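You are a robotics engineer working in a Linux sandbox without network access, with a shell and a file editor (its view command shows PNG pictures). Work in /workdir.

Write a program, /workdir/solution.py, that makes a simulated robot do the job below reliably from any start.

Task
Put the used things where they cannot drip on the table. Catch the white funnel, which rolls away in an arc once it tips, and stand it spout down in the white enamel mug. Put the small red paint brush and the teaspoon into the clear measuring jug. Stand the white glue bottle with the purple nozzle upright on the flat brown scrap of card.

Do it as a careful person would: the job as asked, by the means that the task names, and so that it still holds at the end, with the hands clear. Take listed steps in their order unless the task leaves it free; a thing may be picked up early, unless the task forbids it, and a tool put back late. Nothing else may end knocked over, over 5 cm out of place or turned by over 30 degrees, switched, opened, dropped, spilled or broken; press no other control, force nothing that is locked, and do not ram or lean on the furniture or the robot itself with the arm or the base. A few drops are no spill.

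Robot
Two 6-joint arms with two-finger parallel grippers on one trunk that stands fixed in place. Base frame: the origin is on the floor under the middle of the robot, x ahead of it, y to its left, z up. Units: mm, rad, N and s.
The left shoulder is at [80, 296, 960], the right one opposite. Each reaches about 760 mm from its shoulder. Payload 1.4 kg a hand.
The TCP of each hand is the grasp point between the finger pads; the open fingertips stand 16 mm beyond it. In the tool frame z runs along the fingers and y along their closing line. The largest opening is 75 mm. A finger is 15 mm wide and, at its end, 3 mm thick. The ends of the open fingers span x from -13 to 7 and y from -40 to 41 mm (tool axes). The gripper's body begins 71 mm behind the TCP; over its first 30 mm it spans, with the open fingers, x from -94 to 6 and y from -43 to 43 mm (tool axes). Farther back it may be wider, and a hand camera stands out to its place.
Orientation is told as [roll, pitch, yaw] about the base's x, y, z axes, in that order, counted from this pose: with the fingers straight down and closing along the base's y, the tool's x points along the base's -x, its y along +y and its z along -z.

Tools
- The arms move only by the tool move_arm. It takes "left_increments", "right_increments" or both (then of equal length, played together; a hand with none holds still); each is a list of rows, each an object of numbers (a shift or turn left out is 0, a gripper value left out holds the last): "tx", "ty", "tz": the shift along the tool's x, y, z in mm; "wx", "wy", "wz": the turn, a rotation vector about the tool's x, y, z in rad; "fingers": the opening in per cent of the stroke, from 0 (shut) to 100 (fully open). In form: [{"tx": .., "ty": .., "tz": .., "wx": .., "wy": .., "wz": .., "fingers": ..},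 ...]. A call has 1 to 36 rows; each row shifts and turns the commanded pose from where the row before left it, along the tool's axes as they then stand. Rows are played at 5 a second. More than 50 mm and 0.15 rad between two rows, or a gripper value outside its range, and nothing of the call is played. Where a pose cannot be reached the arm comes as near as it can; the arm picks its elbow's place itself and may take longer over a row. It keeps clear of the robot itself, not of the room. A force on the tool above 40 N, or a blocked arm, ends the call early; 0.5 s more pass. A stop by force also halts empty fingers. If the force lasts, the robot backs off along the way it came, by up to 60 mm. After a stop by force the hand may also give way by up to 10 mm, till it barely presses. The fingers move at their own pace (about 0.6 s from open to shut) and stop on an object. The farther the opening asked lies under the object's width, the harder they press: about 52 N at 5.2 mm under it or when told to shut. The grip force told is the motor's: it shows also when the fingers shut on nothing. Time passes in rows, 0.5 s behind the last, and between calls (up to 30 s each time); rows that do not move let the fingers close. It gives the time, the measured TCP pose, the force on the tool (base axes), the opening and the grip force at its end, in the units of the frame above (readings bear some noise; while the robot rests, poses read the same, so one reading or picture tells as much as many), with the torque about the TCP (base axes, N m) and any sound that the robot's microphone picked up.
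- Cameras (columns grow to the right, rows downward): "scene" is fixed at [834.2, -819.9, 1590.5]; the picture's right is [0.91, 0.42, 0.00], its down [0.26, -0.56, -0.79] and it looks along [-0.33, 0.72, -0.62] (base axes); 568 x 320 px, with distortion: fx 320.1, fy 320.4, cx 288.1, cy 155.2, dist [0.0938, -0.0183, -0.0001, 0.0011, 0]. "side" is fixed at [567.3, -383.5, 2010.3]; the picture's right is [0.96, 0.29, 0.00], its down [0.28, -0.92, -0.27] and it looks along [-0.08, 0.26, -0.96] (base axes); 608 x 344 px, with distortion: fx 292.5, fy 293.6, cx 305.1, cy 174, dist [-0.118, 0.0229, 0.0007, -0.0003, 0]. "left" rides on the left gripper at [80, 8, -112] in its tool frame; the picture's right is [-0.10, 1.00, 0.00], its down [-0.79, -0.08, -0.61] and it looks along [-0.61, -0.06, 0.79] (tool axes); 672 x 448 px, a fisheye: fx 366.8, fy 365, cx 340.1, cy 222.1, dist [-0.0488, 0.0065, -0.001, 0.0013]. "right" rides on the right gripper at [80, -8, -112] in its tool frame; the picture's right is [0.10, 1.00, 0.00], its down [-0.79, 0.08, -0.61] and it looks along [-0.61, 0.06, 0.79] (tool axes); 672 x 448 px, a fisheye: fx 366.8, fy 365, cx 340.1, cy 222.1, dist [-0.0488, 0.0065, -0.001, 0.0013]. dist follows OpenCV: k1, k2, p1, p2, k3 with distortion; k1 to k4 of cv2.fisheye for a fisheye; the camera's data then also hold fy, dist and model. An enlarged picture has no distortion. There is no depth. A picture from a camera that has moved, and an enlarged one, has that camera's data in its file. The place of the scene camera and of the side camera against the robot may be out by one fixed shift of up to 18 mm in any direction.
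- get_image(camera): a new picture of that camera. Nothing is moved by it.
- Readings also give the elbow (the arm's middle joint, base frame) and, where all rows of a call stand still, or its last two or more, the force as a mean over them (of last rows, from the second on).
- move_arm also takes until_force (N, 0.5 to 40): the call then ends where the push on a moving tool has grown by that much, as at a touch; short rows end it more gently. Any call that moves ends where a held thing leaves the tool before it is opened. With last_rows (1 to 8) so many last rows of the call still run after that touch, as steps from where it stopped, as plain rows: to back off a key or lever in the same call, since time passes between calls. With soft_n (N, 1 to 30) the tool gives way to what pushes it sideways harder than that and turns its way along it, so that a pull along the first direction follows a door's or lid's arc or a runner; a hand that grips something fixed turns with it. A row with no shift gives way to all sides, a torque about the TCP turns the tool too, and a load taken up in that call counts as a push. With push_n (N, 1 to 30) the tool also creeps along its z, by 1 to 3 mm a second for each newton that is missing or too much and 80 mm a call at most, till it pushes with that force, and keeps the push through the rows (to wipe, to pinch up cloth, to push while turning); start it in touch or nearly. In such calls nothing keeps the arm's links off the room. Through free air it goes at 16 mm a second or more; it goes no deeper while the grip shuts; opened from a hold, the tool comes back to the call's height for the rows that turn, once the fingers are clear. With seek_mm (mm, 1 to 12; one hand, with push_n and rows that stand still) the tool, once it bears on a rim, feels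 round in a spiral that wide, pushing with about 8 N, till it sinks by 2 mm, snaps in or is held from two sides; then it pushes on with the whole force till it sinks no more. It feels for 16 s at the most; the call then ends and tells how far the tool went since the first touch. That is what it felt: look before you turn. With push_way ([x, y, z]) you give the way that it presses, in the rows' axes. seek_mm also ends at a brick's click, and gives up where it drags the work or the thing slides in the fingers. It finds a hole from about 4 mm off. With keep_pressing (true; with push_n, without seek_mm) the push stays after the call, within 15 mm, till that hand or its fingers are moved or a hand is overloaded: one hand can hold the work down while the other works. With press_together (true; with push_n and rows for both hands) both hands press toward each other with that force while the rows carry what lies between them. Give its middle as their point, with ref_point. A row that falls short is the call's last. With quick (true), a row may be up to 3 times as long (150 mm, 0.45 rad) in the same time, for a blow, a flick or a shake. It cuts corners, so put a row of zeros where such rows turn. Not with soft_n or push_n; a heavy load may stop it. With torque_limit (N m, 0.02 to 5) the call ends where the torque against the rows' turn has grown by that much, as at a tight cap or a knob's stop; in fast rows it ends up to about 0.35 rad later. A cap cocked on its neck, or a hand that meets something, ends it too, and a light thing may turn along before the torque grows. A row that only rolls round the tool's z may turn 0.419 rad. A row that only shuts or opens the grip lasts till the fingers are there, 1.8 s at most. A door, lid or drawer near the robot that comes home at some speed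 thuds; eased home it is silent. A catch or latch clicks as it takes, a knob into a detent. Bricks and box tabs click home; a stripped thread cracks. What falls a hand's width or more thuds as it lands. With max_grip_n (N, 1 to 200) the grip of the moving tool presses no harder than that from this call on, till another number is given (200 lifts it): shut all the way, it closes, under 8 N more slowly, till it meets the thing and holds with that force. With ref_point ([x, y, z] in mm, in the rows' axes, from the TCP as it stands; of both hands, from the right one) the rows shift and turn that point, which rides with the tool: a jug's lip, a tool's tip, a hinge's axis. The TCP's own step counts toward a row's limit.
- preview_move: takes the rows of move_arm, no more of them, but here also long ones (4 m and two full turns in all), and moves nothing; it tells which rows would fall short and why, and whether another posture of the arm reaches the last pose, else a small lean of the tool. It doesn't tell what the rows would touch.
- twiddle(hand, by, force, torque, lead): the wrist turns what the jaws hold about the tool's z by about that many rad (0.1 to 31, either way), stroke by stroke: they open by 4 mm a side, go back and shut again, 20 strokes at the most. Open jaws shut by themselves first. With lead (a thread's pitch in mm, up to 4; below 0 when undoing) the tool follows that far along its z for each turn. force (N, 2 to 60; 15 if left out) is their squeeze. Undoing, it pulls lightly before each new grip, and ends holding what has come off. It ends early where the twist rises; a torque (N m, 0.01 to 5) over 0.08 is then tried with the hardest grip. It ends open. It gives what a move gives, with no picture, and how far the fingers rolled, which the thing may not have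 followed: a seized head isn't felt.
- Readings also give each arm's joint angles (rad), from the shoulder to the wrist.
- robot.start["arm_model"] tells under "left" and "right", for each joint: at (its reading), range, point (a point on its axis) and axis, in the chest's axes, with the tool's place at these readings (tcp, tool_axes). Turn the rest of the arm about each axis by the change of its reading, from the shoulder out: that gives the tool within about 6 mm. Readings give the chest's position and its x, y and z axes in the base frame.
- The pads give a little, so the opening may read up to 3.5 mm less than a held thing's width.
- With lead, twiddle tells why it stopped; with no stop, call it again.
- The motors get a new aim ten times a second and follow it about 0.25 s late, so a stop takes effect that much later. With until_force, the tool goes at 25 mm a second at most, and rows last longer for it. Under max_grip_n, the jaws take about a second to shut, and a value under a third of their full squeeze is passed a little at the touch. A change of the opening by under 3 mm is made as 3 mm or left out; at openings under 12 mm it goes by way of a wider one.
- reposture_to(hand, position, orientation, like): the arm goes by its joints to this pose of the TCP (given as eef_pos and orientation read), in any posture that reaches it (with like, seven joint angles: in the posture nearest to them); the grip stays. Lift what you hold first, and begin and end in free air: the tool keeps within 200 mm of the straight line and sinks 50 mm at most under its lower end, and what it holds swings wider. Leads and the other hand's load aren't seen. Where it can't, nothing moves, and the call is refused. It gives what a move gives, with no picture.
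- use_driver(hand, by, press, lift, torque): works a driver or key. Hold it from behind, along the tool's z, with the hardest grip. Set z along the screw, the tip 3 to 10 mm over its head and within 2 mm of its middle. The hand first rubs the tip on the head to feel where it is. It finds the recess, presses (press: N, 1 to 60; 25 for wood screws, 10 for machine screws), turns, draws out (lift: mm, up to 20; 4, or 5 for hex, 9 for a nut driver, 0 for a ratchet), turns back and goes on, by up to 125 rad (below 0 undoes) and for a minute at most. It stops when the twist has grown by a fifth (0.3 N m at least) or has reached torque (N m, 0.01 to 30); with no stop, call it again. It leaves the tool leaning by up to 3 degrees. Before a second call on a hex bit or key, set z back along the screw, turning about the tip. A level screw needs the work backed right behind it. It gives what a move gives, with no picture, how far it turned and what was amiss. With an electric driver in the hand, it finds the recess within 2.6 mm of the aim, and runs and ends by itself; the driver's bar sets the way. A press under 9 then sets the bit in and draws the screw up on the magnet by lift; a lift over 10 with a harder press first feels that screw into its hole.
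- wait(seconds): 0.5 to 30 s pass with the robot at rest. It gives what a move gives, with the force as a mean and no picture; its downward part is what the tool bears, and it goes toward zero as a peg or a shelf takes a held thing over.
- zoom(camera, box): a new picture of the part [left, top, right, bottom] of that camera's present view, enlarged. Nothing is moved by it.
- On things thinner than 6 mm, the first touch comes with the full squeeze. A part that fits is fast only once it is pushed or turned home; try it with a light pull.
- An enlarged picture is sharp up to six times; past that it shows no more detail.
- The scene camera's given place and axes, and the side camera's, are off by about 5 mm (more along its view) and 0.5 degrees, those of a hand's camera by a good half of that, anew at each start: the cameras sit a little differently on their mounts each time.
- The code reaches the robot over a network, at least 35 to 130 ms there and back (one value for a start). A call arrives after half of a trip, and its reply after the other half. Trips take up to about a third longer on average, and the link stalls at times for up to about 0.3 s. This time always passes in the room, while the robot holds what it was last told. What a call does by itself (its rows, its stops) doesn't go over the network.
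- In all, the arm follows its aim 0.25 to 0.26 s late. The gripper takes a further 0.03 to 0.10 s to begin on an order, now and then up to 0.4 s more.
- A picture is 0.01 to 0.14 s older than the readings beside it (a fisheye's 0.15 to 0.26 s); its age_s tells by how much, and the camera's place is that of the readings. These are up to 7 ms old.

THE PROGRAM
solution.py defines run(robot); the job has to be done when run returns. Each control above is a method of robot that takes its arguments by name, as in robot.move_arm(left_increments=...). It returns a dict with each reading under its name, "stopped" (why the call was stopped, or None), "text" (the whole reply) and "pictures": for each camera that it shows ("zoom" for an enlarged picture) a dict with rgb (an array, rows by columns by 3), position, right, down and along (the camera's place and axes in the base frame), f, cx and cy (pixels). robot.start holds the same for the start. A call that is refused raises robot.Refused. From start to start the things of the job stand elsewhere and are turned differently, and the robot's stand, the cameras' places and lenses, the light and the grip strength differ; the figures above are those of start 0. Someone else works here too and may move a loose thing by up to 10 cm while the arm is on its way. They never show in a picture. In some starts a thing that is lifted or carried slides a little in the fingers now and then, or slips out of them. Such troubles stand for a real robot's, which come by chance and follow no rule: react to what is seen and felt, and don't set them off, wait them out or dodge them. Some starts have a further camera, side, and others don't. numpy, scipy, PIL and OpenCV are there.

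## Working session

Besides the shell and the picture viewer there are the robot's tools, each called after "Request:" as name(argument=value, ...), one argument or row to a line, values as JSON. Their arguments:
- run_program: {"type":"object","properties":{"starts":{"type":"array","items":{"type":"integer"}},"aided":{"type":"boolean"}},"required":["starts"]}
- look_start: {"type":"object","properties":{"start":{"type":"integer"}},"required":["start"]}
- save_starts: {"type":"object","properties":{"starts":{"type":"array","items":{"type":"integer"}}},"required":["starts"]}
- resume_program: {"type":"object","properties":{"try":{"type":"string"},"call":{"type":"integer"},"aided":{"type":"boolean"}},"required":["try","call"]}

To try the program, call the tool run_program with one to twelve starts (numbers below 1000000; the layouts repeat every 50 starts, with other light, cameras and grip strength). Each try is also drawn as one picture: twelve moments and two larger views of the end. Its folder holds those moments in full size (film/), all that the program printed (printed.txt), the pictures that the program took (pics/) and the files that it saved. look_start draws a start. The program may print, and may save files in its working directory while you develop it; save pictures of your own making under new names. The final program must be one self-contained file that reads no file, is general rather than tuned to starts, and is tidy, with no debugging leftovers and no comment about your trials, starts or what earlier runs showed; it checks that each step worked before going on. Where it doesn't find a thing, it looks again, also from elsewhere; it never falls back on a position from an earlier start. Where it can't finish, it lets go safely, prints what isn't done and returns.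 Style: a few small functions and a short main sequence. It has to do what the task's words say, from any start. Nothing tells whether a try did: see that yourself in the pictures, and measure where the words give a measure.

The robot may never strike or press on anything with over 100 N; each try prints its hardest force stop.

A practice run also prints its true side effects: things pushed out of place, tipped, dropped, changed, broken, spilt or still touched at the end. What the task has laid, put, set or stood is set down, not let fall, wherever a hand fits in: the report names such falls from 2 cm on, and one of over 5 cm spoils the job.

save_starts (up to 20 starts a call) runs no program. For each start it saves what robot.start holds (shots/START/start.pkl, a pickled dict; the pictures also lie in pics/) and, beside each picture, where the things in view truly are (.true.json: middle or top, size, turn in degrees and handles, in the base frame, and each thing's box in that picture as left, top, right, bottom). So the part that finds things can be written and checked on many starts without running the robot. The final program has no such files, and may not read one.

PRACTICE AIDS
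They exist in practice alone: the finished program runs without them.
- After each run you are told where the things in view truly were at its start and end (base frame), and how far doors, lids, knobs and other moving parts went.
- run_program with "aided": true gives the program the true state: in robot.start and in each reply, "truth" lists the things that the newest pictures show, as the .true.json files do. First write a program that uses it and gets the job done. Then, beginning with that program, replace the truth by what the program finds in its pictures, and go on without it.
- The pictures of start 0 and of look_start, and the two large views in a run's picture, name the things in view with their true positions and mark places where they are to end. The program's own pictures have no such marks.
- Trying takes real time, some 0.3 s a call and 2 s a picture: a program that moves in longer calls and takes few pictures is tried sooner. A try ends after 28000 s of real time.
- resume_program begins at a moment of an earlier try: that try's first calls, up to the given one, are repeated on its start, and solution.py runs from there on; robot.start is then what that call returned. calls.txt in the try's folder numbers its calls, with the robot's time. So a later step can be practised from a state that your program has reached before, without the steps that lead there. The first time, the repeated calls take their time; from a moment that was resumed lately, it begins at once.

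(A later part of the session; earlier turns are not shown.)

```bash
cd /workdir; cat src/h_skills.py
```

```text
# ---------------------------------------------------------------- steps

# How far a held thing may be from where it was last seen, in tool axes: if it has kept still, and if it has slid.
STEADY, SLID = (2.5, 1.5, 2.5, 0.015, 0.025, 0.015), (7, 2, 7, 0.03, 0.15, 0.03)
PRESS = 5  # how far below the table the fingertips aim for the thin spoon
LEANS = {"funnel": [(-10, 0.3)], "brush": [(-36, 0.57), (-10, 0.42), (20, 0.22)], "spoon": [(-40, 0.72), (-5, 0.42)]}


def around(*poses):
    return np.vstack([pose[:3, 3] + 120 * BALL for pose in poses])


def own_view(arm, views):
    return next(view for view in views if view.camera == arm.hand)


def check_hold(cell, arm, views):
    """See that the thing is still held, and how it now sits between the fingers."""
    if not arm.holding():
        raise Trouble(f"the {arm.thing} is no longer held")
    if arm.thing == "bottle" and arm.width() < 37:  # it narrows upward, so the opening tells how far it has slid
        arm.hold = shift(z=max(np.interp(arm.width(), (27, 37), (129, 109)) - arm.hold[2, 3], 0)) @ arm.hold
    own = own_view(arm, views)
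    if not own.charted:
        sags = (0, 12, 24) if arm.thing == "bottle" else (0,)
        change = displacement(arm.thing, cell.where(arm.thing), charted(views), sags).pose
        arm.trim, own.pose = change @ arm.trim, change @ own.pose
    tool, views = arm.pose(), [view for view in views if view.charted or view is own]
    found = fit(arm.thing, tool @ inv(arm.hold), views, tool, STEADY)
    for pivot in (0, 0.15, -0.15, 0.4, -0.4):
        if found.match < SURE or not pivot:
            score, pose = fit(arm.thing, tool @ turn("y", pivot) @ inv(arm.hold), views, tool, SLID)
            if abs(pivot) > 0.2:  # the hand's own camera sees this turn edge-on, so the others have to confirm it
                score = min(score, match(arm.thing, pose, [view for view in views if view is not own]))
            found = best([found, Fit(score - 0.06 - 0.2 * abs(pivot) - 0.4 * max(0.55 - score, 0), pose)])
    if found.match > (0.42 if arm.thing == "spoon" else 0.25):
        arm.hold = inv(found.pose) @ tool


def sight(cell, arm, name):
    """Where a thing is that the arm is about to take. If the chart can't trim the arm, the thing does."""
    views, giver = cell.look(around(cell.where(name))), cell.other(arm)
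    if giver.thing:
        check_hold(cell, giver, views)
    seen, own = giver.thing or cell.locate(name, views), own_view(arm, views)
    found = displacement(name, cell.where(name), [own])
    if not seen and not found.match:
        del cell.things[name]
        raise Trouble(f"the {name} is not to be seen")
    if not own.charted:
        arm.trim = inv(found.pose) @ arm.trim
    return cell.where(name)


def take(cell, job):
    """Approach the thing in two stages with a look after each, and close the fingers on it."""
    arm, planned = job.arm, cell.where(job.name) @ job.hold
    arm.fingers(job.grip.opening)
    cell.travel(arm, inverse(arm.hand, planned @ BACK))
    arm.grip = job.grip
    for short, within in ((22, 4), (6, 2)):
        pose = sight(cell, arm, job.name)
        tool = above_table(pose @ job.hold)
        if gap(tool, planned) > 15:
            raise Trouble(f"the {job.name} has moved")
        arm.reach(tool @ shift(z=-short), 50, within, 2)
    arm.reach(shift(z=-PRESS * (job.name == "spoon")) @ tool, 30, 2)
    arm.fingers(0)
    if not job.grip.width[0] < arm.width() < job.grip.width[1]:
        raise Trouble(f"the fingers missed the {job.name}")
    hold = inv(pose) @ arm.pose()
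    arm.thing, arm.hold = job.name, hold @ shift(y=(inv(hold) @ job.hold)[1, 3])


def rake(cell, name):
    """Draw a flat thing nearer that lies where no grip gets at it."""
    arm = cell.arms["left" if middle(name, cell.things[name])[1] > 0 else "right"]
    tool, end = plan_rake(cell, arm, name)
    arm.fingers(0)
    cell.travel(arm, inverse(arm.hand, LIFT @ tool))
    arm.grip = SHUT
    sight(cell, arm, name)
    arm.reach(tool, 40)
    for pose in between(tool, end, np.array([0.3, 0.6, 1])):
        arm.nudge(pose, 40)
    let_go(arm)


def pick_up(cell, name):
    try:
        job = choose(cell, name)
    except Trouble:
        if HOME[name] == "jug":
            rake(cell, name)
        raise
    take(cell, job)
    job.arm.reach(LIFT @ job.arm.pose())


def check_way(cell, job, pose):
    """Look at the held thing and its goal. Returns the tool pose that now brings it to a pose in the goal's frame."""
    views = cell.look(around(job.arm.pose(), frame(cell, job.goal) @ job.down))
    check_hold(cell, job.arm, views)
    if job.goal.base:
        load = apply(cell.where(job.name), SPARSE[job.name])
        for view in views:
            view.hide(load, np.full(len(load), 8.0))
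        cell.locate(job.goal.base, views)
    return frame(cell, job.goal) @ pose @ job.arm.hold


def carry(cell, name, to_table=False):
    """Bring the held thing above its next goal, anew whenever the goal or the hold turns out to have changed."""
    arm = cell.holder(name)
    check_hold(cell, arm, cell.look(around(arm.pose())))
    for _ in range(4):
        job = choose(cell, name, to_table)
        planned = frame(cell, job.goal) @ job.above @ job.hold
        cell.travel(arm, inverse(arm.hand, planned))
        arm.reach(planned)
        if gap(check_way(cell, job, job.above), planned) < 12:
            return job
    raise Trouble(f"the {name} does not keep still")


def let_go(arm, lift=8):
    """Open the fingers, lift them off whatever they may touch, and draw back along them."""
    grip, arm.grip, arm.thing = arm.grip, None, None
    arm.fingers(grip.opening)
    lifted = shift(z=lift) @ arm.pose()
    arm.slide(arm.solve(lifted))
    arm.slide(arm.solve(lifted @ BACK))


def set_down(cell, job):
    """Lower the thing, rest its weight and let go. Outside the deep jug there is a last look just before it lands."""
    arm, hover, tool = job.arm, job.arm.aimed_joints(), frame(cell, job.goal) @ job.down @ job.arm.hold
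    try:
        above = frame(cell, job.goal) @ job.above @ arm.hold
        arm.reach(above)
        arm.reach(between(tool, above, 20 / job.goal.rise))
        if job.goal.base != "jug":
            planned, tool = tool, check_way(cell, job, job.down)
            if gap(tool, planned) > 25:
                raise Trouble(f"the {job.name} or its goal has moved")
    except Trouble:
        arm.slide(hover)
        if job.goal.base == "jug":
            give_up(cell, job.name)
        raise
    arm.nudge(shift(z=6) @ tool, 30)
    arm.nudge(tool, 30)
    if job.goal.base != "jug":
        arm.slide(arm.solve(shift(z=-3) @ tool), 30)
    cell.things[job.name] = landed(job.name, frame(cell, job.goal) @ job.down)
    let_go(arm, 25 if job.goal.base == "jug" else 8)  # in the jug the fingers first have to clear its rim
    cell.park(arm)


def hand_over(cell, giver):
    """The other arm takes the offered funnel by its rim."""
    job = plan(cell, cell.other(giver), giver.thing, RIM, GOALS[giver.thing])
    if job.merit == -np.inf:
        raise Trouble(f"no way to hand the {job.name} over")
    take(cell, job)
    let_go(giver)
    cell.park(giver)


def in_place(cell, name, lost=False):
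    """Whether a thing that has left the hand is seen in its place. One that may be lost is looked for from all sides."""
    home = cell.things[HOME[name]]
    views = charted(cell.survey() if lost else cell.look(around(home)))
    if name == "bottle":
        if not cell.locate(name, views):
            return False
        foot = (RESTS["card"][0][0] @ inv(home) @ cell.things[name])[:2, 3]
        return upright(cell.things[name]) and (abs(foot) < (45, 28)).all()
    poses = [home @ turn("z", azimuth) @ stood(x, 0, 5, 0, lean, 0)
             for azimuth in np.arange(12) * np.pi / 6 for x, lean in LEANS[name]]
    found = best(fit(name, pose, views, pose @ shift(z=80), (9, 9, 4, 0.12, 0.12, 0.4)) for pose in poses)
    if found.match < SURE:
        stray = cell.seek(name, views if lost else charted(cell.look()))
        if stray.match > SURE and not lost:
            return in_place(cell, name, lost=True)
        if stray.match > max(found.match, SEEN) and lost:
            cell.things[name] = stray.pose
            return False
    if found.match > 0.2:
        cell.things[name] = found.pose
        return True
    return False


def free_hands(cell):
    """Open and park the hands that hold nothing, and look for what has slipped out of them."""
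    for arm in cell.arms.values():
        if arm.thing and arm.reply[arm.hand + "_grasp_force"] < 20:
            arm.fingers(0)
        if not arm.holding():
            name = arm.thing
            over_home = name and norm(cell.where(name)[:2, 3] - cell.things[HOME[name]][:2, 3]) < 120
            cell.things.pop(name, None)
            if arm.grip:
                let_go(arm)
            cell.park(arm)
            if over_home and in_place(cell, name, lost=True):
                cell.done.add(name)


def update(cell, name):
    """Find the things again: from where the arms are parked, else from all sides."""
    def enough(views, radius):
        return needed <= {thing for thing in cell.loose() if cell.locate(thing, views, radius)}

    needed = {name, HOME[name]}
    if not (needed <= set(cell.things) and enough(cell.look(), NEARBY) or enough(cell.survey(), FAR)):
        raise Trouble(f"the {name} or the {HOME[name]} is not to be seen")


def deliver(cell, name):
    """One go at a thing: to its place, into the other hand, or to where it is easier to take."""
    free_hands(cell)
    if name in cell.done:
        return
    if not cell.holder(name):
        update(cell, name)
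        pick_up(cell, name)
    job = carry(cell, name)
    if not job.goal.rise:
        return hand_over(cell, job.arm)
    set_down(cell, job)
    if job.goal is not GOALS[name]:
        cell.laid[name].append(middle(name, cell.things[name]))
    elif in_place(cell, name):
        cell.done.add(name)


def give_up(cell, name):
    """Lay a thing that can't be delivered as it is held on a free part of the table."""
    free_hands(cell)
    if cell.holder(name):
        set_down(cell, carry(cell, name, to_table=True))


def put_down(cell, name):
    """As the last resort, lower a thing straight down and let go."""
    arm = cell.holder(name)
    if arm:
        cell.things[name] = landed(name, cell.where(name))
        try:
            arm.slide(arm.solve(cell.things[name] @ arm.hold), 40)
        finally:
            let_go(arm)
    free_hands(cell)


def attempt(step, cell, *arguments):
    """Do a step; if it goes wrong, tell why and leave it to the next one to look afresh."""
    try:
        step(cell, *arguments)
    except (Trouble, cell.robot.Refused) as trouble:
        print(step.__name__, *arguments, "-", trouble)


def run(robot):
    cell = Cell(robot)
    attempt(Cell.raise_arms, cell)
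    for name in HOME:
        for step in [deliver] * 14 + [give_up] * 2 + [put_down]:
            if name not in cell.done:
                attempt(step, cell, name)
    for name in HOME:
        if name not in cell.done:
            print(f"Not done: the {name} is not in its place.")
```

```bash
cd /workdir; cat src/e_cell.py
```

```text
# ---------------------------------------------------------------- the work cell

PARKED = np.array([-0.25, -0.75, 1.85, 1.2, 0, 0])  # joint angles of the right arm; the left mirrors them
SURVEY = np.array([[0.67, 0.15, 1.27, 1.41, -0.45, -1.88], [-0.24, 0.49, 0.72, 1.4, 0.34, -1.83],
                   [0.37, 0.1, 1.1, 1.44, -0.12, 0.38], [-0.19, 0.21, 1.33, 0.93, 0.41, 1.87],
                   [-0.56, 0.52, 0.93, 1.09, 0.67, 1.85]])
UNSEEN = np.vstack([lattice((330, 660), (-700, 700), (1055, 1055), 20), lattice((660, 660), (-700, 700), (1055, 1260), 20)])
WORK_AREA = lattice((340, 800), (-620, 560), (TABLE, TABLE + 140), 35)
NEARBY = 135  # how far around its last place a thing is looked for at first
HOME = {"funnel": "mug", "brush": "jug", "spoon": "jug", "bottle": "card"}


def mirrored(hand, q):
    return q * np.where([True, False, False, False, True, True], -SIDE[hand], 1)


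def charted(views):
    return [view for view in views if view.charted]


class Cell:
    """The arms, the cameras and what is known about the things on the table."""

    def __init__(self, robot):
        self.robot = robot
        self.arms = {hand: Arm(robot, hand) for hand in SIDE}
        self.fixed = {name: picture_pose(robot.start["pictures"][name])
                      for name in ("side", "scene") if name in robot.start["pictures"]}
        self.chart, self.built, self.fixtures = None, None, UNSEEN
        self.things, self.first_seen, self.done, self.laid = {}, {}, set(), {name: [] for name in HOME}

    def other(self, arm):
        return self.arms["left" if arm.hand == "right" else "right"]

    def holder(self, name):
        return next((arm for arm in self.arms.values() if arm.thing == name), None)

    def where(self, name):
        arm = self.holder(name)
        return arm.pose() @ inv(arm.hold) if arm else self.things[name]

    def cloud(self, arm, carried=None):
        """Obstacle points for an arm: as things are, or as they will be once it carries a thing alone."""
        other = self.other(arm)
        centres, radii = other.balls(mirrored(other.hand, PARKED) if carried else None)
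        skin = (centres[:, None] + radii[:, None, None] * BALL).reshape(-1, 3)
        things = np.vstack([self.fixtures] + [apply(self.where(name), SHAPES[name])
                                              for name in self.things if name not in (carried, arm.thing, "card")])
        floors = [norm(things - self.things[name][:3, 3]) < 50 for name in ("mug", "jug") if name in self.things]
        return np.vstack([things[~(np.any(floors, 0) & (things[:, 2] < TABLE + 8) & (carried is not None))], skin])

    def travel(self, arm, goal):
        for q in Space(arm, self.cloud(arm)).route(goal):
            arm.swing(q)

    def park(self, arm):
        if abs(arm.joints() - mirrored(arm.hand, PARKED)).max() > 0.2:
            self.travel(arm, mirrored(arm.hand, PARKED))

    def masked(self, view):
        for arm in self.arms.values():
            centres, radii = arm.balls()
            if view.camera == arm.hand:
                own = hand_balls(arm.width())
                own = own[own[:, 2] > -100]
                view.hide(apply(view.pose @ inv(arm.mount), own[:, :3]), own[:, 3] + 2.5)
            else:
                view.hide(centres, radii + 7)
        return view

    def hand_view(self, arm):
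        """A new view from a hand. If it fits the chart, it trims the arm's pose."""
        arm.reply = self.robot.wait(seconds=0.5)
        plain = forward(arm.hand, arm.joints()) @ arm.mount
        view = View(self.robot.get_image(camera=arm.hand)["pictures"][arm.hand], arm.hand, plain)
        view.joints = arm.read_joints()
        self.masked(view)
        view.charted = self.chart is not None and register([view], self.chart, (5, 0.015), 600)
        if view.charted:
            arm.trim = view.pose @ inv(plain)
        view.pose = arm.trim @ plain
        return view

    def fixed_views(self, points):
        """Enlarged pictures from the fixed cameras that together show the points."""
        views = []
        for name, pose in self.fixed.items():
            picture = self.robot.start["pictures"][name]
            full, local = np.array(picture["rgb"].shape[1::-1]), apply(inv(pose), points)
            pixels = cv2.projectPoints(local, np.zeros(3), np.zeros(3), lens_matrix(picture),
                                       np.array(picture.get("dist", np.zeros(5)), float))[0][:, 0]
            pixels = pixels[((pixels > 0) & (pixels < full)).all(1) & (norm(local[:, :2]) < 1.4 * local[:, 2])]
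            if not len(pixels):
                continue
            size = full / np.clip(np.median(norm(local)) / picture["f"] / 1.15, 1.5, 5)
            low, span = pixels.min(0), np.ptp(pixels, axis=0) + 1
            counts = np.ceil(span / size / 0.97)
            for tile in np.unique((pixels - low) // (span / counts), axis=0):
                corner = np.clip(low + (tile + 0.5) * span / counts - size / 2, 0, full - size)
                zoom = self.robot.zoom(camera=name, box=np.r_[corner, corner + size].tolist())["pictures"]["zoom"]
                views.append(self.masked(View(zoom, name, pose)))
        return views

    def look(self, points=WORK_AREA):
        return [self.hand_view(arm) for arm in self.arms.values()] + self.fixed_views(points)

    def raise_arms(self):
        for arm in self.arms.values():
            pose = arm.pose()
            arm.slide(arm.solve(shift(z=max(1015 - pose[2, 3], 0)) @ pose), 150)
            arm.swing(np.r_[arm.joints()[0], PARKED[1:]])
            arm.swing(mirrored(arm.hand, PARKED))

    def tour(self):
        """Hand views from all over the table."""
        views = []
        for arm in self.arms.values():
            for q in SURVEY:
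                self.travel(arm, mirrored(arm.hand, q))
                views.append(self.hand_view(arm))
            self.park(arm)
        return views

    def calibrate(self, fixed, views):
        """Bring all cameras and both arms into agreement on the wood grain, as one fixed camera sees it."""
        main, *others = self.fixed
        for doubt, tries in (((10, 0.05), 4000), ((3, 0.008), 200), (None, 0)):
            self.chart = grain_map([view for view in fixed if view.camera == main])[0]
            if not tries:
                break
            sightings = [view for view in views if register([view], self.chart, doubt, tries)]
            if any(sum(view.camera == hand for view in sightings) < 2 for hand in SIDE):
                raise Trouble("the hand cameras could not be calibrated")
            self.fixed[main] = calibrate(self.arms, sightings, self.fixed[main], (doubt[0], 0.008 if tries > 200 else 0.002))
            for view in fixed + views:
                arm = self.arms.get(view.camera)
                view.pose = forward(arm.hand, view.joints + arm.offset) @ arm.mount if arm else self.fixed[view.camera]
        for view in views:
            view.charted = register([view], self.chart, (3, 0.008), 200)
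        for name in others:
            tiles = [view for view in fixed if view.camera == name]
            if tiles and register(tiles, self.chart, (8, 0.01), 600):
                self.fixed[name] = tiles[0].pose

    def survey(self):
        """Views of the table from all sides. The first ones calibrate and show what is built up on it."""
        fixed, views = self.fixed_views(WORK_AREA), self.tour()
        if self.built is None:
            self.calibrate(fixed, views)
            self.built = built_up(fixed + views)
            rows, columns = np.nonzero((self.built > cv2.erode(self.built.astype(np.uint8), disc(15)))[::6, ::6])
            self.fixtures = np.vstack([cells_to_points(6 * rows, 6 * columns, TABLE + z) for z in range(0, 370, 10)])
            block = self.seek("block", charted(fixed + views))
            self.things.update({"block": block.pose} if block.match > SURE else {})
        return fixed + views

    def loose(self):
        """The things that are still to be moved or to take something up."""
        return [name for name in PARTS if any(name in job for job in HOME.items() if job[0] not in self.done)]

    def free_cells(self, name, centre, radius):
        """Where on the table, within a circle, the middle of a thing could be."""
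        taken = self.built.astype(np.uint8)
        for other in set(self.things) - {name, "card"}:
            points = apply(self.where(other), SHAPES[other])
            cells = (points[points[:, 2] < TABLE + 40, 1::-1] - [AREA[2], AREA[0]]) / CELL
            if len(cells):
                cv2.fillConvexPoly(taken, cv2.convexHull(cells.astype(np.int32)), 1)
        taken[:20] = taken[-40:] = taken[:, :40] = taken[:, -20:] = 1
        near = norm((cells_to_points(*np.indices(taken.shape), 0) - centre)[..., :2]) < radius
        return near & (cv2.dilate(taken, disc(17)) == 0)

    def seek(self, name, views, centre=0, radius=FAR):
        """The best fit of a thing on the table. What looked the same when it was first seen elsewhere doesn't count."""
        place, before = self.first_seen.get(name, (0, []))
        fits = [found for found in search(name, views, self.free_cells(name, centre, radius))
                if norm(middle(name, found.pose) - place) < 40 or found.match > match(name, found.pose, before) + 0.07]
        return best(fits + [Fit(0.0, shift())])

    def locate(self, name, views, radius=NEARBY):
        """Whether a thing is seen on the table: where it was, else around there. What stands in it moves along."""
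        old, views = self.things.get(name), charted(views)
        if old is None:
            found = self.seek(name, views)
        else:
            found = fit_resting(name, old, views)
            if found.match < SURE:
                other = self.seek(name, views, middle(name, old), radius)
                found = other if other.match > max(found.match, SEEN) + 0.07 else found
            if upright(found.pose) and name != "bottle" and gap(found.pose, old) > 8:
                found = settle(name, found.pose, views)
        if found.match > SEEN:
            self.things[name] = found.pose
            self.first_seen.setdefault(name, (middle(name, found.pose), views))
            for content in self.done:
                if HOME[content] == name:
                    self.things[content] = found.pose @ inv(old) @ self.things[content]
        return found.match > SEEN
```

```bash
cd /workdir; cat src/c_sight.py
```

```text
# ---------------------------------------------------------------- fitting and finding things

Fit = namedtuple("Fit", "match pose")
SURE, SEEN = 0.5, 0.38  # matches that need no second thought, and that count as found at all
STEP = 0.75
ACROSS = np.arange(-28, 29) * STEP  # where the colours are sampled across an outline
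LOGS = np.log(np.arange(256, dtype=np.float32) + 14)


def outline(name, pose, view, rows):
    """The marks that the view shows on the thing's outline, in the base frame."""
    rows = moved(pose, rows)
    rays = rows[:, :3] - view.pose[:3, 3]
    rays /= norm(rays)[:, None]
    facing = (rays * rows[:, 3:6]).sum(1)
    rows[:, 3:6] -= facing[:, None] * rays
    rows = rows[np.argsort(abs(facing))[:np.count_nonzero(abs(facing) < 0.15)]]
    pixels, depth = view.project(rows[:, :3])
    rows = rows[sample(view.clear, *pixels.T[:, None])[0] * (depth > 30) > np.maximum(depth, 0)] if len(rows) else rows
    if not len(rows):
        return rows
    pixels, depth = view.project(rows[:, :3] + 4.5 * rows[:, 3:6])
    size = np.median(depth) / view.lens[0, 0]
    apart = cKDTree(view.project(apply(pose, SHAPES[name]))[0]).query(pixels)[0] * size
    outer = np.nonzero((apart > 3.3) | (rows[:, 9] > 0))[0]
    return rows[outer[np.unique(np.c_[pixels * size / 4, rows[:, 9]].round()[outer], axis=0, return_index=True)[1]]]


def responses(name, pose, views, rows=None):
    """Marks on the outlines, their weights, and how much like an outline the pictures look across each."""
    found = [(np.zeros((0, 10)), np.zeros(0), np.zeros((0, len(ACROSS))))]
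    for view in views:
        if not view.shows(apply(pose, SHAPES[name][::25])):
            continue
        own = outline(name, pose, view, MARKS[name] if rows is None else rows)
        if len(own):
            pixels, depth = view.project(own[:, None, :3] + ACROSS[:, None] * own[:, None, 3:6])
            u, v = np.moveaxis(pixels, -1, 0)
            tone = np.einsum("nsc,nc->ns", LOGS[sample(view.rgb, u, v)], own[:, 6:9])
            sharp = view.lens[0, 0] / np.median(depth)
            sigma = max(0.8, 1 / sharp) / STEP
            answer = np.where(own[:, 9:] > 0, -2 * sigma ** 2 * gaussian_filter1d(tone, sigma, order=2),
                              -2.5 * sigma * gaussian_filter1d(tone, sigma, order=1))
            seen = minimum_filter1d(sample(view.clear, u, v) > depth, 7)
            found.append((own, seen[:, len(ACROSS) // 2] * np.clip(sharp, 0.4, 2), answer / (1 + abs(answer)) * seen))
    return [np.concatenate(column) for column in zip(*found)]


def fit(name, pose, views, axes, doubt, rows=None):
    """Move a pose along and about given axes, as far as doubt allows, till its outlines fit the views."""
    total, doubt = np.zeros(6), np.array(doubt, float)
    for width in (4, 2, 0.7):
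        now = axes @ from_six(total)
        own, weight, answer = responses(name, now @ inv(axes) @ pose, views, rows)
        if weight.sum() < 5:
            return Fit(0.0, pose)
        own, table = moved(inv(now), own), gaussian_filter1d(np.maximum(answer, -0.1), width / STEP) * np.sqrt(1 + width)
        lever, table = np.hstack([own[:, 3:6], np.cross(own[:, :3], own[:, 3:6])]) / STEP, table.astype(np.float32)

        def merit(x):
            u = x @ lever.T + len(ACROSS) // 2
            found = sample(table, u, np.broadcast_to(np.arange(len(own)), u.shape)) @ weight / (weight.sum() + 20)
            return found - 0.006 * (((x + total) / (doubt + 1e-9)) ** 2).sum(1)

        sigma = doubt * min(1, 3 * width / doubt[:3].max())
        starts = RNG.normal(size=(150, 6)) * sigma * np.linspace(0, 1.3, 150)[:, None]
        total += evolve(merit, starts, sigma / 3, 7, 60, 8, 0.72)[0]
    pose = axes @ from_six(total) @ inv(axes) @ pose
    return Fit(match(name, pose, views, rows), pose)


def match(name, pose, views, rows=None):
    """How well the pictures show a thing's outline at a pose, from 0 to 1."""
    _, weight, answer = responses(name, pose, views, rows)
    return answer[:, abs(ACROSS) < 1.6].max(1) @ weight / (weight.sum() + 10)


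def middle(name, pose):
    return apply(pose, SHAPES[name]).mean(0)


def best(fits):
    return max(fits, key=lambda found: found[0])


def upright(pose):
    return abs(pose[2, 2]) > 0.97


def landed(name, pose):
    """A thing's pose once it has come straight down onto the table."""
    return shift(z=TABLE - apply(pose, SHAPES[name])[:, 2].min()) @ pose


def displacement(name, pose, views, sags=(0,)):
    """By which shift the views show a thing, or its first part, away from a pose. The slim spoon is easily mistaken."""
    for sag in sags:
        found = best(fit(name, shift(z=-sag) @ pose, views, shift(), (7, 7, 4, 0, 0, 0), rows)
                     for rows in (MARKS[name], PARTS[name][0]))
        if found.match > (SURE if name == "spoon" else SEEN):
            return found._replace(pose=found.pose @ inv(pose))
    return Fit(0.0, shift())


def fit_resting(name, pose, views):
    for doubt in (9, 3):
        spin = 0 if upright(pose) and name != "bottle" else doubt / 45
        found = fit(name, pose, views, shift(*middle(name, pose)), (doubt, doubt, 0, 0, 0, spin))
        pose = found.pose
    return found


def best_spin(name, pose, views):
    """An upright thing turned so that its last part, the one that isn't round, fits best."""
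    poses = pose @ turn("z", np.arange(36) * np.pi / 18)
    scores = [match(name, spun, views, PARTS[name][-1]) for spun in poses]
    return poses[gaussian_filter1d(scores, 0.7, mode="wrap").argmax()]


def settle(name, pose, views):
    """A thing on the table fitted from a rough place; if it stands, its turn is found too."""
    for _ in range(2 * upright(pose)):
        pose = fit_resting(name, best_spin(name, pose, views), views).pose
    return fit_resting(name, pose, views)


def relief(views, colour, z):
    """The views' common picture of the level plane at height z: what stands out there in a colour."""
    total, weights = np.zeros(PLAN_SIZE[::-1], np.float32), 1
    for view in views:
        weight = view.weight(z)
        if weight.any():
            tone = cv2.LUT(view.plan(view.rgb, z), LOGS) @ colour.astype(np.float32)
            detail = band(np.maximum(tone, np.median(tone[weight > 0]) - 1), weight, 1, 12)
            total, weights = total + weight * detail / (1.5 + abs(detail)), weights + weight
    return total / weights


def stencil(rows):
    """A filter that answers to these marks of a level section, centred on the origin."""
    image = np.zeros((141, 141), np.float32)
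    for offset, edge, line in ((-2.5, 1, -1), (0, 0, 2), (2.5, -1, -1)):
        place = np.round((rows[:, :2] + offset * (1 + rows[:, 9:]) * rows[:, 3:5]) / CELL).astype(int) + 70
        np.add.at(image, tuple(place.T), np.where(rows[:, 9] > 0, line, edge))
    return blur(image, 1)


def seeds(name, rest, height, views, free, count=3):
    """Likely poses of a thing that rests in one way on the free cells; each quarter of its section has to show."""
    rows = moved(rest, MARKS[name])
    rows = thinned(rows[(abs(rows[:, 2] - height) < 6) & (abs(rows[:, 5]) < 0.35)] * [1, 1, 0, *[1] * 7], 3)
    quarter = 2 * (rows[:, 0] > np.median(rows[:, 0])) + (rows[:, 1] > 0)
    colours, tint = np.unique(rows[:, 6:9], axis=0, return_inverse=True)
    images = [relief(views, colour, TABLE + height) for colour in colours]

    def answer(yaw, part):
        return sum(cv2.filter2D(images[k], -1, stencil(moved(turn("z", yaw), rows[part & (tint == k)])))
                   for k in np.unique(tint[part])) / part.sum()

    peaks, yaws = np.full(free.shape, -1.0), np.zeros(free.shape)
    for yaw in np.arange(1 if upright(rest) else 48) * np.pi / 24:
        score = np.min([answer(yaw, quarter == k) for k in range(4)], 0)
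        better = free & (score > peaks)
        peaks[better], yaws[better] = score[better], yaw
    for _ in range(count):
        row, column = np.unravel_index(peaks.argmax(), peaks.shape)
        cv2.circle(peaks, (int(column), int(row)), 20, -1, -1)
        yield on_table(*cells_to_points(row, column, 0)[:2], yaws[row, column]) @ rest


def search(name, views, free):
    """Fits of a thing at its likeliest places on the free cells of the table."""
    return [settle(name, pose, views) for rest, height in RESTS[name] for pose in seeds(name, rest, height, views, free)]


def built_up(views):
    """Cells taken by large things that stand along the back of the table."""
    covered = (sum(view.weight() * (0.55 - wood(view)) for view in views) > 0).astype(np.uint8)
    covered = cv2.morphologyEx(cv2.morphologyEx(covered, cv2.MORPH_CLOSE, disc(9)), cv2.MORPH_OPEN, disc(25))
    labels = cv2.connectedComponents(covered)[1]
    behind = np.isin(labels, labels[-30:][covered[-30:] > 0]).astype(np.uint8)
    return cv2.erode(cv2.dilate(behind, disc(75)), disc(55)) > 0
```

```bash
cd /workdir; cat src/g_plans.py; cat src/c_shapes.py
```

```text
# ---------------------------------------------------------------- grips, goals and plans

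BACK = shift(z=-55)  # from a grip to where the approach begins and the retreat ends
LIFT = shift(-12, 0, 50)
FINGER_BALLS = 24
ANY = (-np.pi, np.pi)

# hold: the tool's pose in the thing's frame; down and above: the thing's poses in the goal's frame
Plan = namedtuple("Plan", "merit arm name grip goal hold down above")


class Family:
    """Poses with their costs, made from parameters that lie between limits."""
    bend = 0.2  # of a grip: the least bend of the elbow
    sway = pull = 0  # of a goal: how far the thing may be leant and drawn toward the arm as it rises

    def __init__(self, make, *limits, **facts):
        self.make, (self.low, self.high) = make, np.reshape(limits, (-1, 2)).T
        self.__dict__.update(facts)

    def __call__(self, shares):
        return self.make(*(self.low + np.clip(shares, 0, 1) * (self.high - self.low)).T)


def across(height, azimuth, lean, flip):
    """A pinch across the thing's axis; at lean 0 the fingers point down that axis."""
    return shift(z=height) @ turn("z", azimuth) @ turn("y", lean) @ DOWN @ turn("z", np.pi * (flip > 0))


def by_handle(height, side, lean, flip):
    """A flat handle rolls over unless both fingertips are level."""
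    askew = np.interp(abs(np.sin(side)), (0, 0.06, 0.2, 0.6), (0, 2, 35, 50))
    return across(height, side, lean, flip), askew + 3 * abs(lean - 1.5)


def by_spout(height, azimuth, lean, flip):
    return across(height, azimuth, lean, flip), 3 * abs(lean - 2.1)


def by_rim(azimuth, swing, flip):
    wall = turn("z", azimuth) @ shift(52.5, 0, 113) @ turn("y", 0.45) @ turn("x", swing)
    return wall @ DOWN @ turn("z", np.pi / 2 * np.sign(flip)), 8 * abs(swing)


def by_body(height, lean, flip):
    return across(height, 0, lean, flip), 0.1 * height - 8


def by_cap(azimuth, lean, flip):
    return across(141, azimuth, lean, flip), 15


SHUT = Family(None, opening=0, width=0)
SPOUT = Family(by_spout, (24, 30), ANY, (1.6, 2.7), (-1, 1), opening=60, width=(7, 21))
RIM = Family(by_rim, (0.7, 5.6), (-0.6, 0.6), (-1, 1), opening=42, width=(1.5, 14))
GRIPS = {
    "funnel": [RIM, SPOUT],
    "brush": [Family(by_handle, (146, 152), (-0.4, 0.4), (0.85, 2.3), (-1, 1), opening=50, width=(15, 29))],
    "spoon": [Family(by_handle, (100, 122), (face - 0.4, face + 0.4), (0.85, 2.3), (-1, 1), opening=32, width=(1, 12))
              for face in (0, np.pi)],
    "bottle": [Family(by_body, (75, 94), (-1.6, 1.6), (-1, 1), opening=75, width=(32, 48), bend=0.55),
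               Family(by_cap, ANY, (0.5, 1.6), (-1, 1), opening=70, width=(22, 34), bend=0.55)],
}


def stood(x, y, z, azimuth, lean, spin):
    return shift(x, y, z) @ turn("z", azimuth) @ turn("y", lean) @ turn("z", spin)


def in_mug(azimuth, lean, spin):
    return stood(0, 0, 7, azimuth, lean, spin), 0


def in_jug(x, y, z, azimuth, lean, spin):
    return stood(x, y, z, azimuth, lean, spin), 0.4 * (z - 8) + np.maximum(z - 20, 0)


def against_far_wall(offset, z, azimuth, lean, spin):
    pose, cost = in_jug(offset * np.cos(azimuth), offset * np.sin(azimuth), z, azimuth, lean, spin)
    return pose, cost + 3 * abs(azimuth) + 0.15 * (25 - offset) + 4 * abs(np.sin(spin))


def on_card(x, y, spin):
    return inv(RESTS["card"][0][0]) @ stood(x, y, 3, 0, 0, spin), 0.3 * abs(x) + 0.6 * abs(y)


GOALS = {
    "funnel": Family(in_mug, ANY, (0, 0.06), ANY, base="mug", rise=92, sway=0.7),
    "brush": Family(against_far_wall, (-25, 25), (8, 30), (-2, 2), (0.12, 0.45), ANY, base="jug", rise=158, sway=0.6),
    "spoon": Family(in_jug, (-36, 36), (-36, 36), (8, 36), ANY, (0, 0.6), ANY, base="jug", rise=158, sway=0.6),
    "bottle": Family(on_card, (-18, 18), (-12, 12), ANY, base="card", rise=60, sway=0.1, pull=40),
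}


def offered(taker):
    """The funnel in the air between the arms, its mouth toward the taker."""
    def make(x, y, z, azimuth, lean, spin):
        side = SIDE[taker.hand]
        return stood(x, side * y, z, side * azimuth, lean, spin), 8 * abs(azimuth - 2.3) + 8 * abs(lean - 1.4)
    return Family(make, (440, 520), (-70, 10), (1080, 1180), (1.9, 2.6), (1.0, 1.8), ANY, base=None, rise=0)


def handy(name, giver, taker, tried):
    """On the table before the taker, in line with its reach and away from the places already tried."""
    def make(x, y, z, yaw, way, spin):
        dx, dy, way = x - 60, y - 300 * SIDE[taker.hand], (way > 0) * (len(RESTS[name]) - 1)
        askew = abs(np.cos(yaw - np.arctan2(dy, dx) + np.pi / 2 * (name == "bottle"))) * (name != "funnel")
        rests = np.array([rest for rest, _ in RESTS[name]])
        cost = 30 * askew + 0.15 * abs(np.hypot(dx, dy) - 430) + 25 * way * (name != "spoon") + 1.5 * (z - 1)
        cost += 8 * (giver is not taker) + sum(30 * np.exp(-(np.hypot(x - a, y - b) / 80) ** 2) for a, b, _ in tried)
        return on_table(x, y, yaw) @ shift(z=z) @ rests[way] @ turn("z", spin * (name == "funnel")), cost
    return Family(make, (430, 560), (-360, 360), (1, 22), ANY, (-1, 1), ANY, base=None, rise=50)


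def frame(cell, goal):
    """The frame in which a goal is given; how a round vessel is turned doesn't count."""
    pose = cell.things[goal.base] if goal.base else shift()
    return shift(*pose[:3, 3]) if upright(pose) else pose


def above_table(tool):
    """Draw tool poses back till the fingertips are no lower than the table."""
    tips = apply(tool, vec([7, 7, -8, -8], [6, -6, 6, -6], 16))[..., 2].min(-1)
    return tool @ shift(z=-np.minimum(np.maximum(TABLE - tips, 0) / np.maximum(-tool[..., 2, 2], 0.3), 16))


def raised(arm, thing, goal, share):
    """A thing's poses lifted from a goal, with a share of the lean and the pull toward the arm that it allows."""
    x, y, z = thing[:, :3, 3].T
    pivot = shift(x, y, z) @ turn("z", np.arctan2(y - 300 * SIDE[arm.hand], x - 60))
    return pivot @ shift(-share * goal.pull, 0, goal.rise) @ turn("y", -share * goal.sway) @ inv(pivot) @ thing


def within_wall(down, above):
    """Whether a long thing stays inside the jug's wall all the way down."""
    axis = apply(between(down, above, np.linspace(0, 0.8, 5)), vec(0, 0, np.arange(0, 150, 14)))
    return ((axis[..., 2] > 150) | (norm(axis[..., :2]) < 54)).all((0, 2))


def safety(grip, empty, laden, tool, hover, load=None):
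    """How much room, in mm, an arm has: laden between these tool poses and hover, empty on the way straight back."""
    way = between(tool, hover, np.linspace(0, 1, 4))
    q = inverse(laden.arm.hand, np.concatenate([way, [tool, tool @ BACK]]))
    room = np.minimum(100 * joint_room(q - laden.arm.offset, grip.bend).min(0), 16)
    for space, part, opening in ((empty, q[4:], grip.opening), (laden, q[:4], np.mean(grip.width))):
        good = room > 2
        room[good] = np.minimum(room[good], space.hand_room(part[:, good], opening, FINGER_BALLS, 14).min(0) + 2)
    if load is not None:
        good = room > 2
        room[good] = np.minimum(room[good], 1.5 * laden.gaps(apply(way[:, good], load[good]), 1, 11).min((0, 2)))
    return room - 30 * (~good)


def plan(cell, arm, name, grip, goal):
    """The best way to take a thing, unless it is held already, and to bring it to a goal. No way has merit -inf."""
    pose, base, count = cell.where(name), frame(cell, goal), len(grip.low)
    here, there = Space(arm, cell.cloud(arm)), Space(arm, cell.cloud(arm, name))

    def weigh(x):
        (hold, cost), (down, extra) = grip(x[:, :count]), goal(x[:, count:-1])
        room, share = np.full((2, len(x)), 16.0), np.clip(x[:, -1], 0, 1)
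        if arm.thing:
            hold, cost = np.array([arm.hold] * len(x)), 0
        else:
            tool = above_table(pose @ hold)
            hold, room[0] = inv(pose) @ tool, safety(grip, here, there, tool, LIFT @ tool)
        above, good = raised(arm, base @ down, goal, share), room[0] > 2
        if goal.base == "jug":
            good &= within_wall(down, inv(base) @ above)
        room[1] = -200
        room[1, good] = safety(grip, there, there, (base @ down @ hold)[good], (above @ hold)[good],
                               apply(inv(hold[good]), SPARSE[name]))
        cost = cost + extra + 5 * share * goal.sway
        merit = (room + 2 * np.minimum(room - 9, 0) + 3 * np.minimum(room - 5, 0)).sum(0) - cost
        return merit, room.min(0), hold, down, inv(base) @ above

    x = evolve(lambda x: weigh(x)[0], RNG.uniform(size=(2500, count + len(goal.low) + 1)), 0.18, 20, 160, 16, 0.83)[0]
    merit, room, *poses = (column[0] for column in weigh(x[None]))
    return Plan(merit if room > 3 else -np.inf, arm, name, grip, goal, *poses)


def choose(cell, name, to_table=False):
    """A plan that brings a thing to its place; else one that hands it over, or lays it where it is easier to take."""
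    near, holder = cell.arms["left" if cell.things[HOME[name]][1, 3] > 0 else "right"], cell.holder(name)
    taker, tried = cell.other(near) if name == "funnel" else near, cell.laid[name]
    ways = [(holder, holder.grip)] if holder else list(product(cell.arms.values(), GRIPS[name]))
    stages = [[(arm, grip, GOALS[name]) for arm, grip in ways],
              [(arm, grip, offered(near)) for arm, grip in ways if grip is SPOUT and arm is not near],
              [(arm, grip, handy(name, arm, taker, tried)) for arm, grip in ways]]
    job = Plan(-np.inf, *[None] * 7)
    for options in stages[2 * to_table:]:
        job = best([job] + [plan(cell, arm, name, grip, goal) for arm, grip, goal in options])
        if job.merit > 8 - 12 * len(tried) - 8 * bool(holder):
            break
    if job.merit == -np.inf:
        raise Trouble(f"no way to move the {name}")
    return job


def plan_rake(cell, arm, name):
    """Tool poses between which shut fingertips, pressed on a flat thing, draw it toward the arm."""
    def make(station, swerve, tilt, roll):
        x, y, _ = apply(cell.things[name], vec(0, 0, station)).T
        spot = on_table(x, y, np.arctan2(y - 300 * SIDE[arm.hand], x - 60) + swerve)
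        tool = spot @ shift(20, 0, 2) @ turn("y", -tilt) @ DOWN @ turn("z", roll) @ shift(z=-16)
        room = safety(SHUT, space, space, tool, end := spot @ shift(-100) @ inv(spot) @ tool)
        return np.where(room > 3, 100, 0) + room - 0.15 * abs(station - 70) - 8 * (tilt + abs(swerve)), tool, end

    space, strokes = Space(arm, cell.cloud(arm, name)), Family(make, (20, 135), (-0.9, 0.9), (0.2, 1.15), (-2, 2))
    x, merit = evolve(lambda x: strokes(x)[0], RNG.uniform(size=(1500, 4)), 0.18, 15, 120, 12, 0.8)
    if merit < 50:
        raise Trouble(f"the {name} lies out of reach")
    return [poses[0] for poses in strokes(x[None])[1:]]


# ---------------------------------------------------------------- shapes of the things

# Weights for the logs of red, green and blue that make a part stand out from the table.
WHITE, PALE, STEEL, RED, PURPLE, TAN, SHADE, GLINT = np.array([
    [-4, 3.5, 2.5], [-7, 3, 4], [-12, 3, 5], [7, -9, 3], [1, -4, 4], [-8, 12, 0.5], [-15, 5, 0], [-17, 0, 22]])


def marks(points, normals, colour, line=False):
    """Rows of point, outward normal, colour weights, and whether the part shows as a line instead of an edge."""
    return np.hstack([points, normals / norm(normals)[:, None], np.tile([*colour, line], (len(points), 1))])


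def lathe(colour, *rows, pitch=5.0):
    """Marks on a body with oval sections, from rows of z, half sizes along x and y, and x of the middle."""
    rows = np.array([(*row, row[1], 0) if len(row) == 2 else (*row, 0)[:4] for row in rows], float)
    lengths = np.r_[0, np.cumsum(norm(np.diff(rows[:, :3], axis=0)))]
    fine = np.array([np.interp(np.arange(0, lengths[-1], 0.1), lengths, column) for column in rows.T]).T
    fine = gaussian_filter1d(fine, 5, axis=0, mode="nearest")
    slope = np.gradient(fine, axis=0)
    bend = abs(np.gradient(np.unwrap(np.arctan2(slope[:, 0], slope[:, 2]))))
    index = np.unique(np.cumsum(norm(slope[:, :3]) / pitch + bend / 0.25).astype(int), return_index=True)[1]
    rings = []
    for (z, a, b, x), (dz, da, db, dx) in zip(fine[index], slope[index]):
        angle = np.linspace(0, 2 * np.pi, max(24, 4 * int(1.5 * max(a, b) / pitch)), endpoint=False)
        c, s = np.cos(angle), np.sin(angle)
        reach = np.hypot(a * c, b * s)
        rings.append(marks(vec(x + a * a * c / reach, b * b * s / reach, z),
                           vec(c * dz, s * dz, -(a * da * c * c + b * db * s * s) / reach - dx * c), colour))
    return np.vstack(rings)


def wire(colour, path, radius):
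    """Marks on a wire along a path; one of no thickness shows as a line."""
    along = np.gradient(path, axis=0)
    first = np.cross(along, [0.3, 0.7, 0.65])
    first, second = (v / norm(v)[:, None] for v in (first, np.cross(along, first)))
    normals = np.vstack([np.cos(a) * first + np.sin(a) * second for a in np.arange(24) * np.pi / 12])
    return marks(np.tile(path, (24, 1)) + radius * normals, normals, colour, radius == 0)


def arc(radius, z, start=-np.pi, end=np.pi, beak=0):
    angle = np.arange(start, end, 5 / radius)
    radius = radius + beak * np.exp(-((angle - np.pi) / 0.3) ** 2)
    return vec(radius * np.cos(angle), radius * np.sin(angle), z)


def strap(*corners):
    """A path in the x-z plane."""
    lengths = np.r_[0, np.cumsum(norm(np.diff(corners, axis=0)))]
    x, z = (np.interp(np.arange(0, lengths[-1], 5), lengths, column) for column in np.transpose(corners))
    return vec(x, 0, z)


def moved(pose, part):
    return np.hstack([apply(pose, part[:, :3]), part[:, 3:6] @ pose[:3, :3].T, part[:, 6:]])


def sheet(y, z, x):
    """Marks on the outside of the rim of a tan rectangle with these half sizes."""
    rim = wire(TAN, strap((0, z), (y, z), (y, -z), (-y, -z), (-y, z), (0, z)), 1)
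    return moved(shift(x) @ turn("z", np.pi / 2), rim[(rim[:, :3] * rim[:, 3:6]).sum(1) > 2])


def thinned(points, pitch):
    return points[np.unique(np.round(points[:, :3] / pitch), axis=0, return_index=True)[1]]


# Each thing's z is its long axis, pointing up when it stands; handles and the funnel's tab point along x.
FLAT = turn("y", -np.pi / 2)
PARTS = {
    "funnel": [lathe(WHITE, (0, 4), (0, 6.5), (52, 8.8), (116, 56), (117, 57.5), (125, 57.5), (125, 54)),
               moved(shift(z=124) @ inv(FLAT), lathe(WHITE, (59, 1, 11), (73, 1, 11), (77, 1, 7), (77, 0.5, 1)))],
    "mug": [lathe(WHITE, (0, 36), (0, 39), (4, 41), (74, 42)), lathe(PALE, (76, 44), (79, 44), (80, 43), (80, 40)),
            wire(WHITE, strap((43, 25), (57, 28), (67, 38), (70, 48), (67, 58), (57, 68), (43, 71)), 6)],
    "jug": [lathe(SHADE, (5, 50), (140, 59.5)), wire(GLINT, arc(47, 3), 0), wire(GLINT, arc(58, 144, -2.6, 2.6), 0),
            np.vstack([wire(GLINT, arc(58, 144, 2.6, 3.7, 13), 0),
                       wire(GLINT, strap((62, 131), (75, 131), (86, 127), (94, 117), (97, 100), (95, 35)), 8)])],
    "bottle": [lathe(PURPLE, (132, 14.5), (149, 14.5), (151, 7.5), (175, 3.5), (175, 1)),
               lathe(PALE, (0, 28, 16), (0, 31, 19), (4, 34, 22), (100, 34, 22), (128, 15, 14), (131, 13))],
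    "brush": [lathe(STEEL, (1, 1, 2), (1, 5, 20), (40, 7, 21), (73, 7, 21)),
              lathe(RED, (80, 6.5, 20), (106, 5.5, 9), (122, 5.5, 9), (152, 5.5, 12.5), (168, 4.5, 11.5), (178, 1, 2))],
    "spoon": [lathe(STEEL, (0, 1, 2, 2), (8, 4, 10.5), (24, 6.5, 15, -1), (38, 5, 10.5), (46, 2, 3.5, 3),
                    (62, 1.7, 2.3, 4.5), (100, 1.7, 3.8, -1), (132, 1.7, 4.8, -5), (140, 1, 2, -5.5), pitch=4)],
    "card": [sheet(39, 59, 0)],
    "block": [sheet(30, 54, 29)],  # the cork sanding block, which is only in the way
}
MARKS = {name: np.vstack(parts) for name, parts in PARTS.items()}
SHAPES = {name: thinned(rows[:, :3], 4) for name, rows in MARKS.items()}
SPARSE = {name: thinned(points, np.sqrt(len(points)) / 3.3) for name, points in SHAPES.items()}
# The ways a thing can rest on the table, each with the height at which its section is easiest to spot.
RESTS = {"funnel": [(shift(z=125) @ turn("x", np.pi), 4), (shift(55, 0, 5.5) @ turn("y", -1.155), 30)],
         "bottle": [(shift(), 140), (shift(88, 0, 21) @ FLAT @ turn("z", np.pi / 2), 21)],
         "spoon": [(shift(70, 0, 7) @ FLAT, 6), (shift(70, 0, 3) @ turn("y", -1.5) @ turn("z", np.pi), 9)],
         "brush": [(shift(88, 0, 6.5) @ FLAT, 6)], "card": [(shift(z=2) @ FLAT, 2)],
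         "block": [(FLAT, 29)], "mug": [(shift(), 78)], "jug": [(shift(), 147)]}
```

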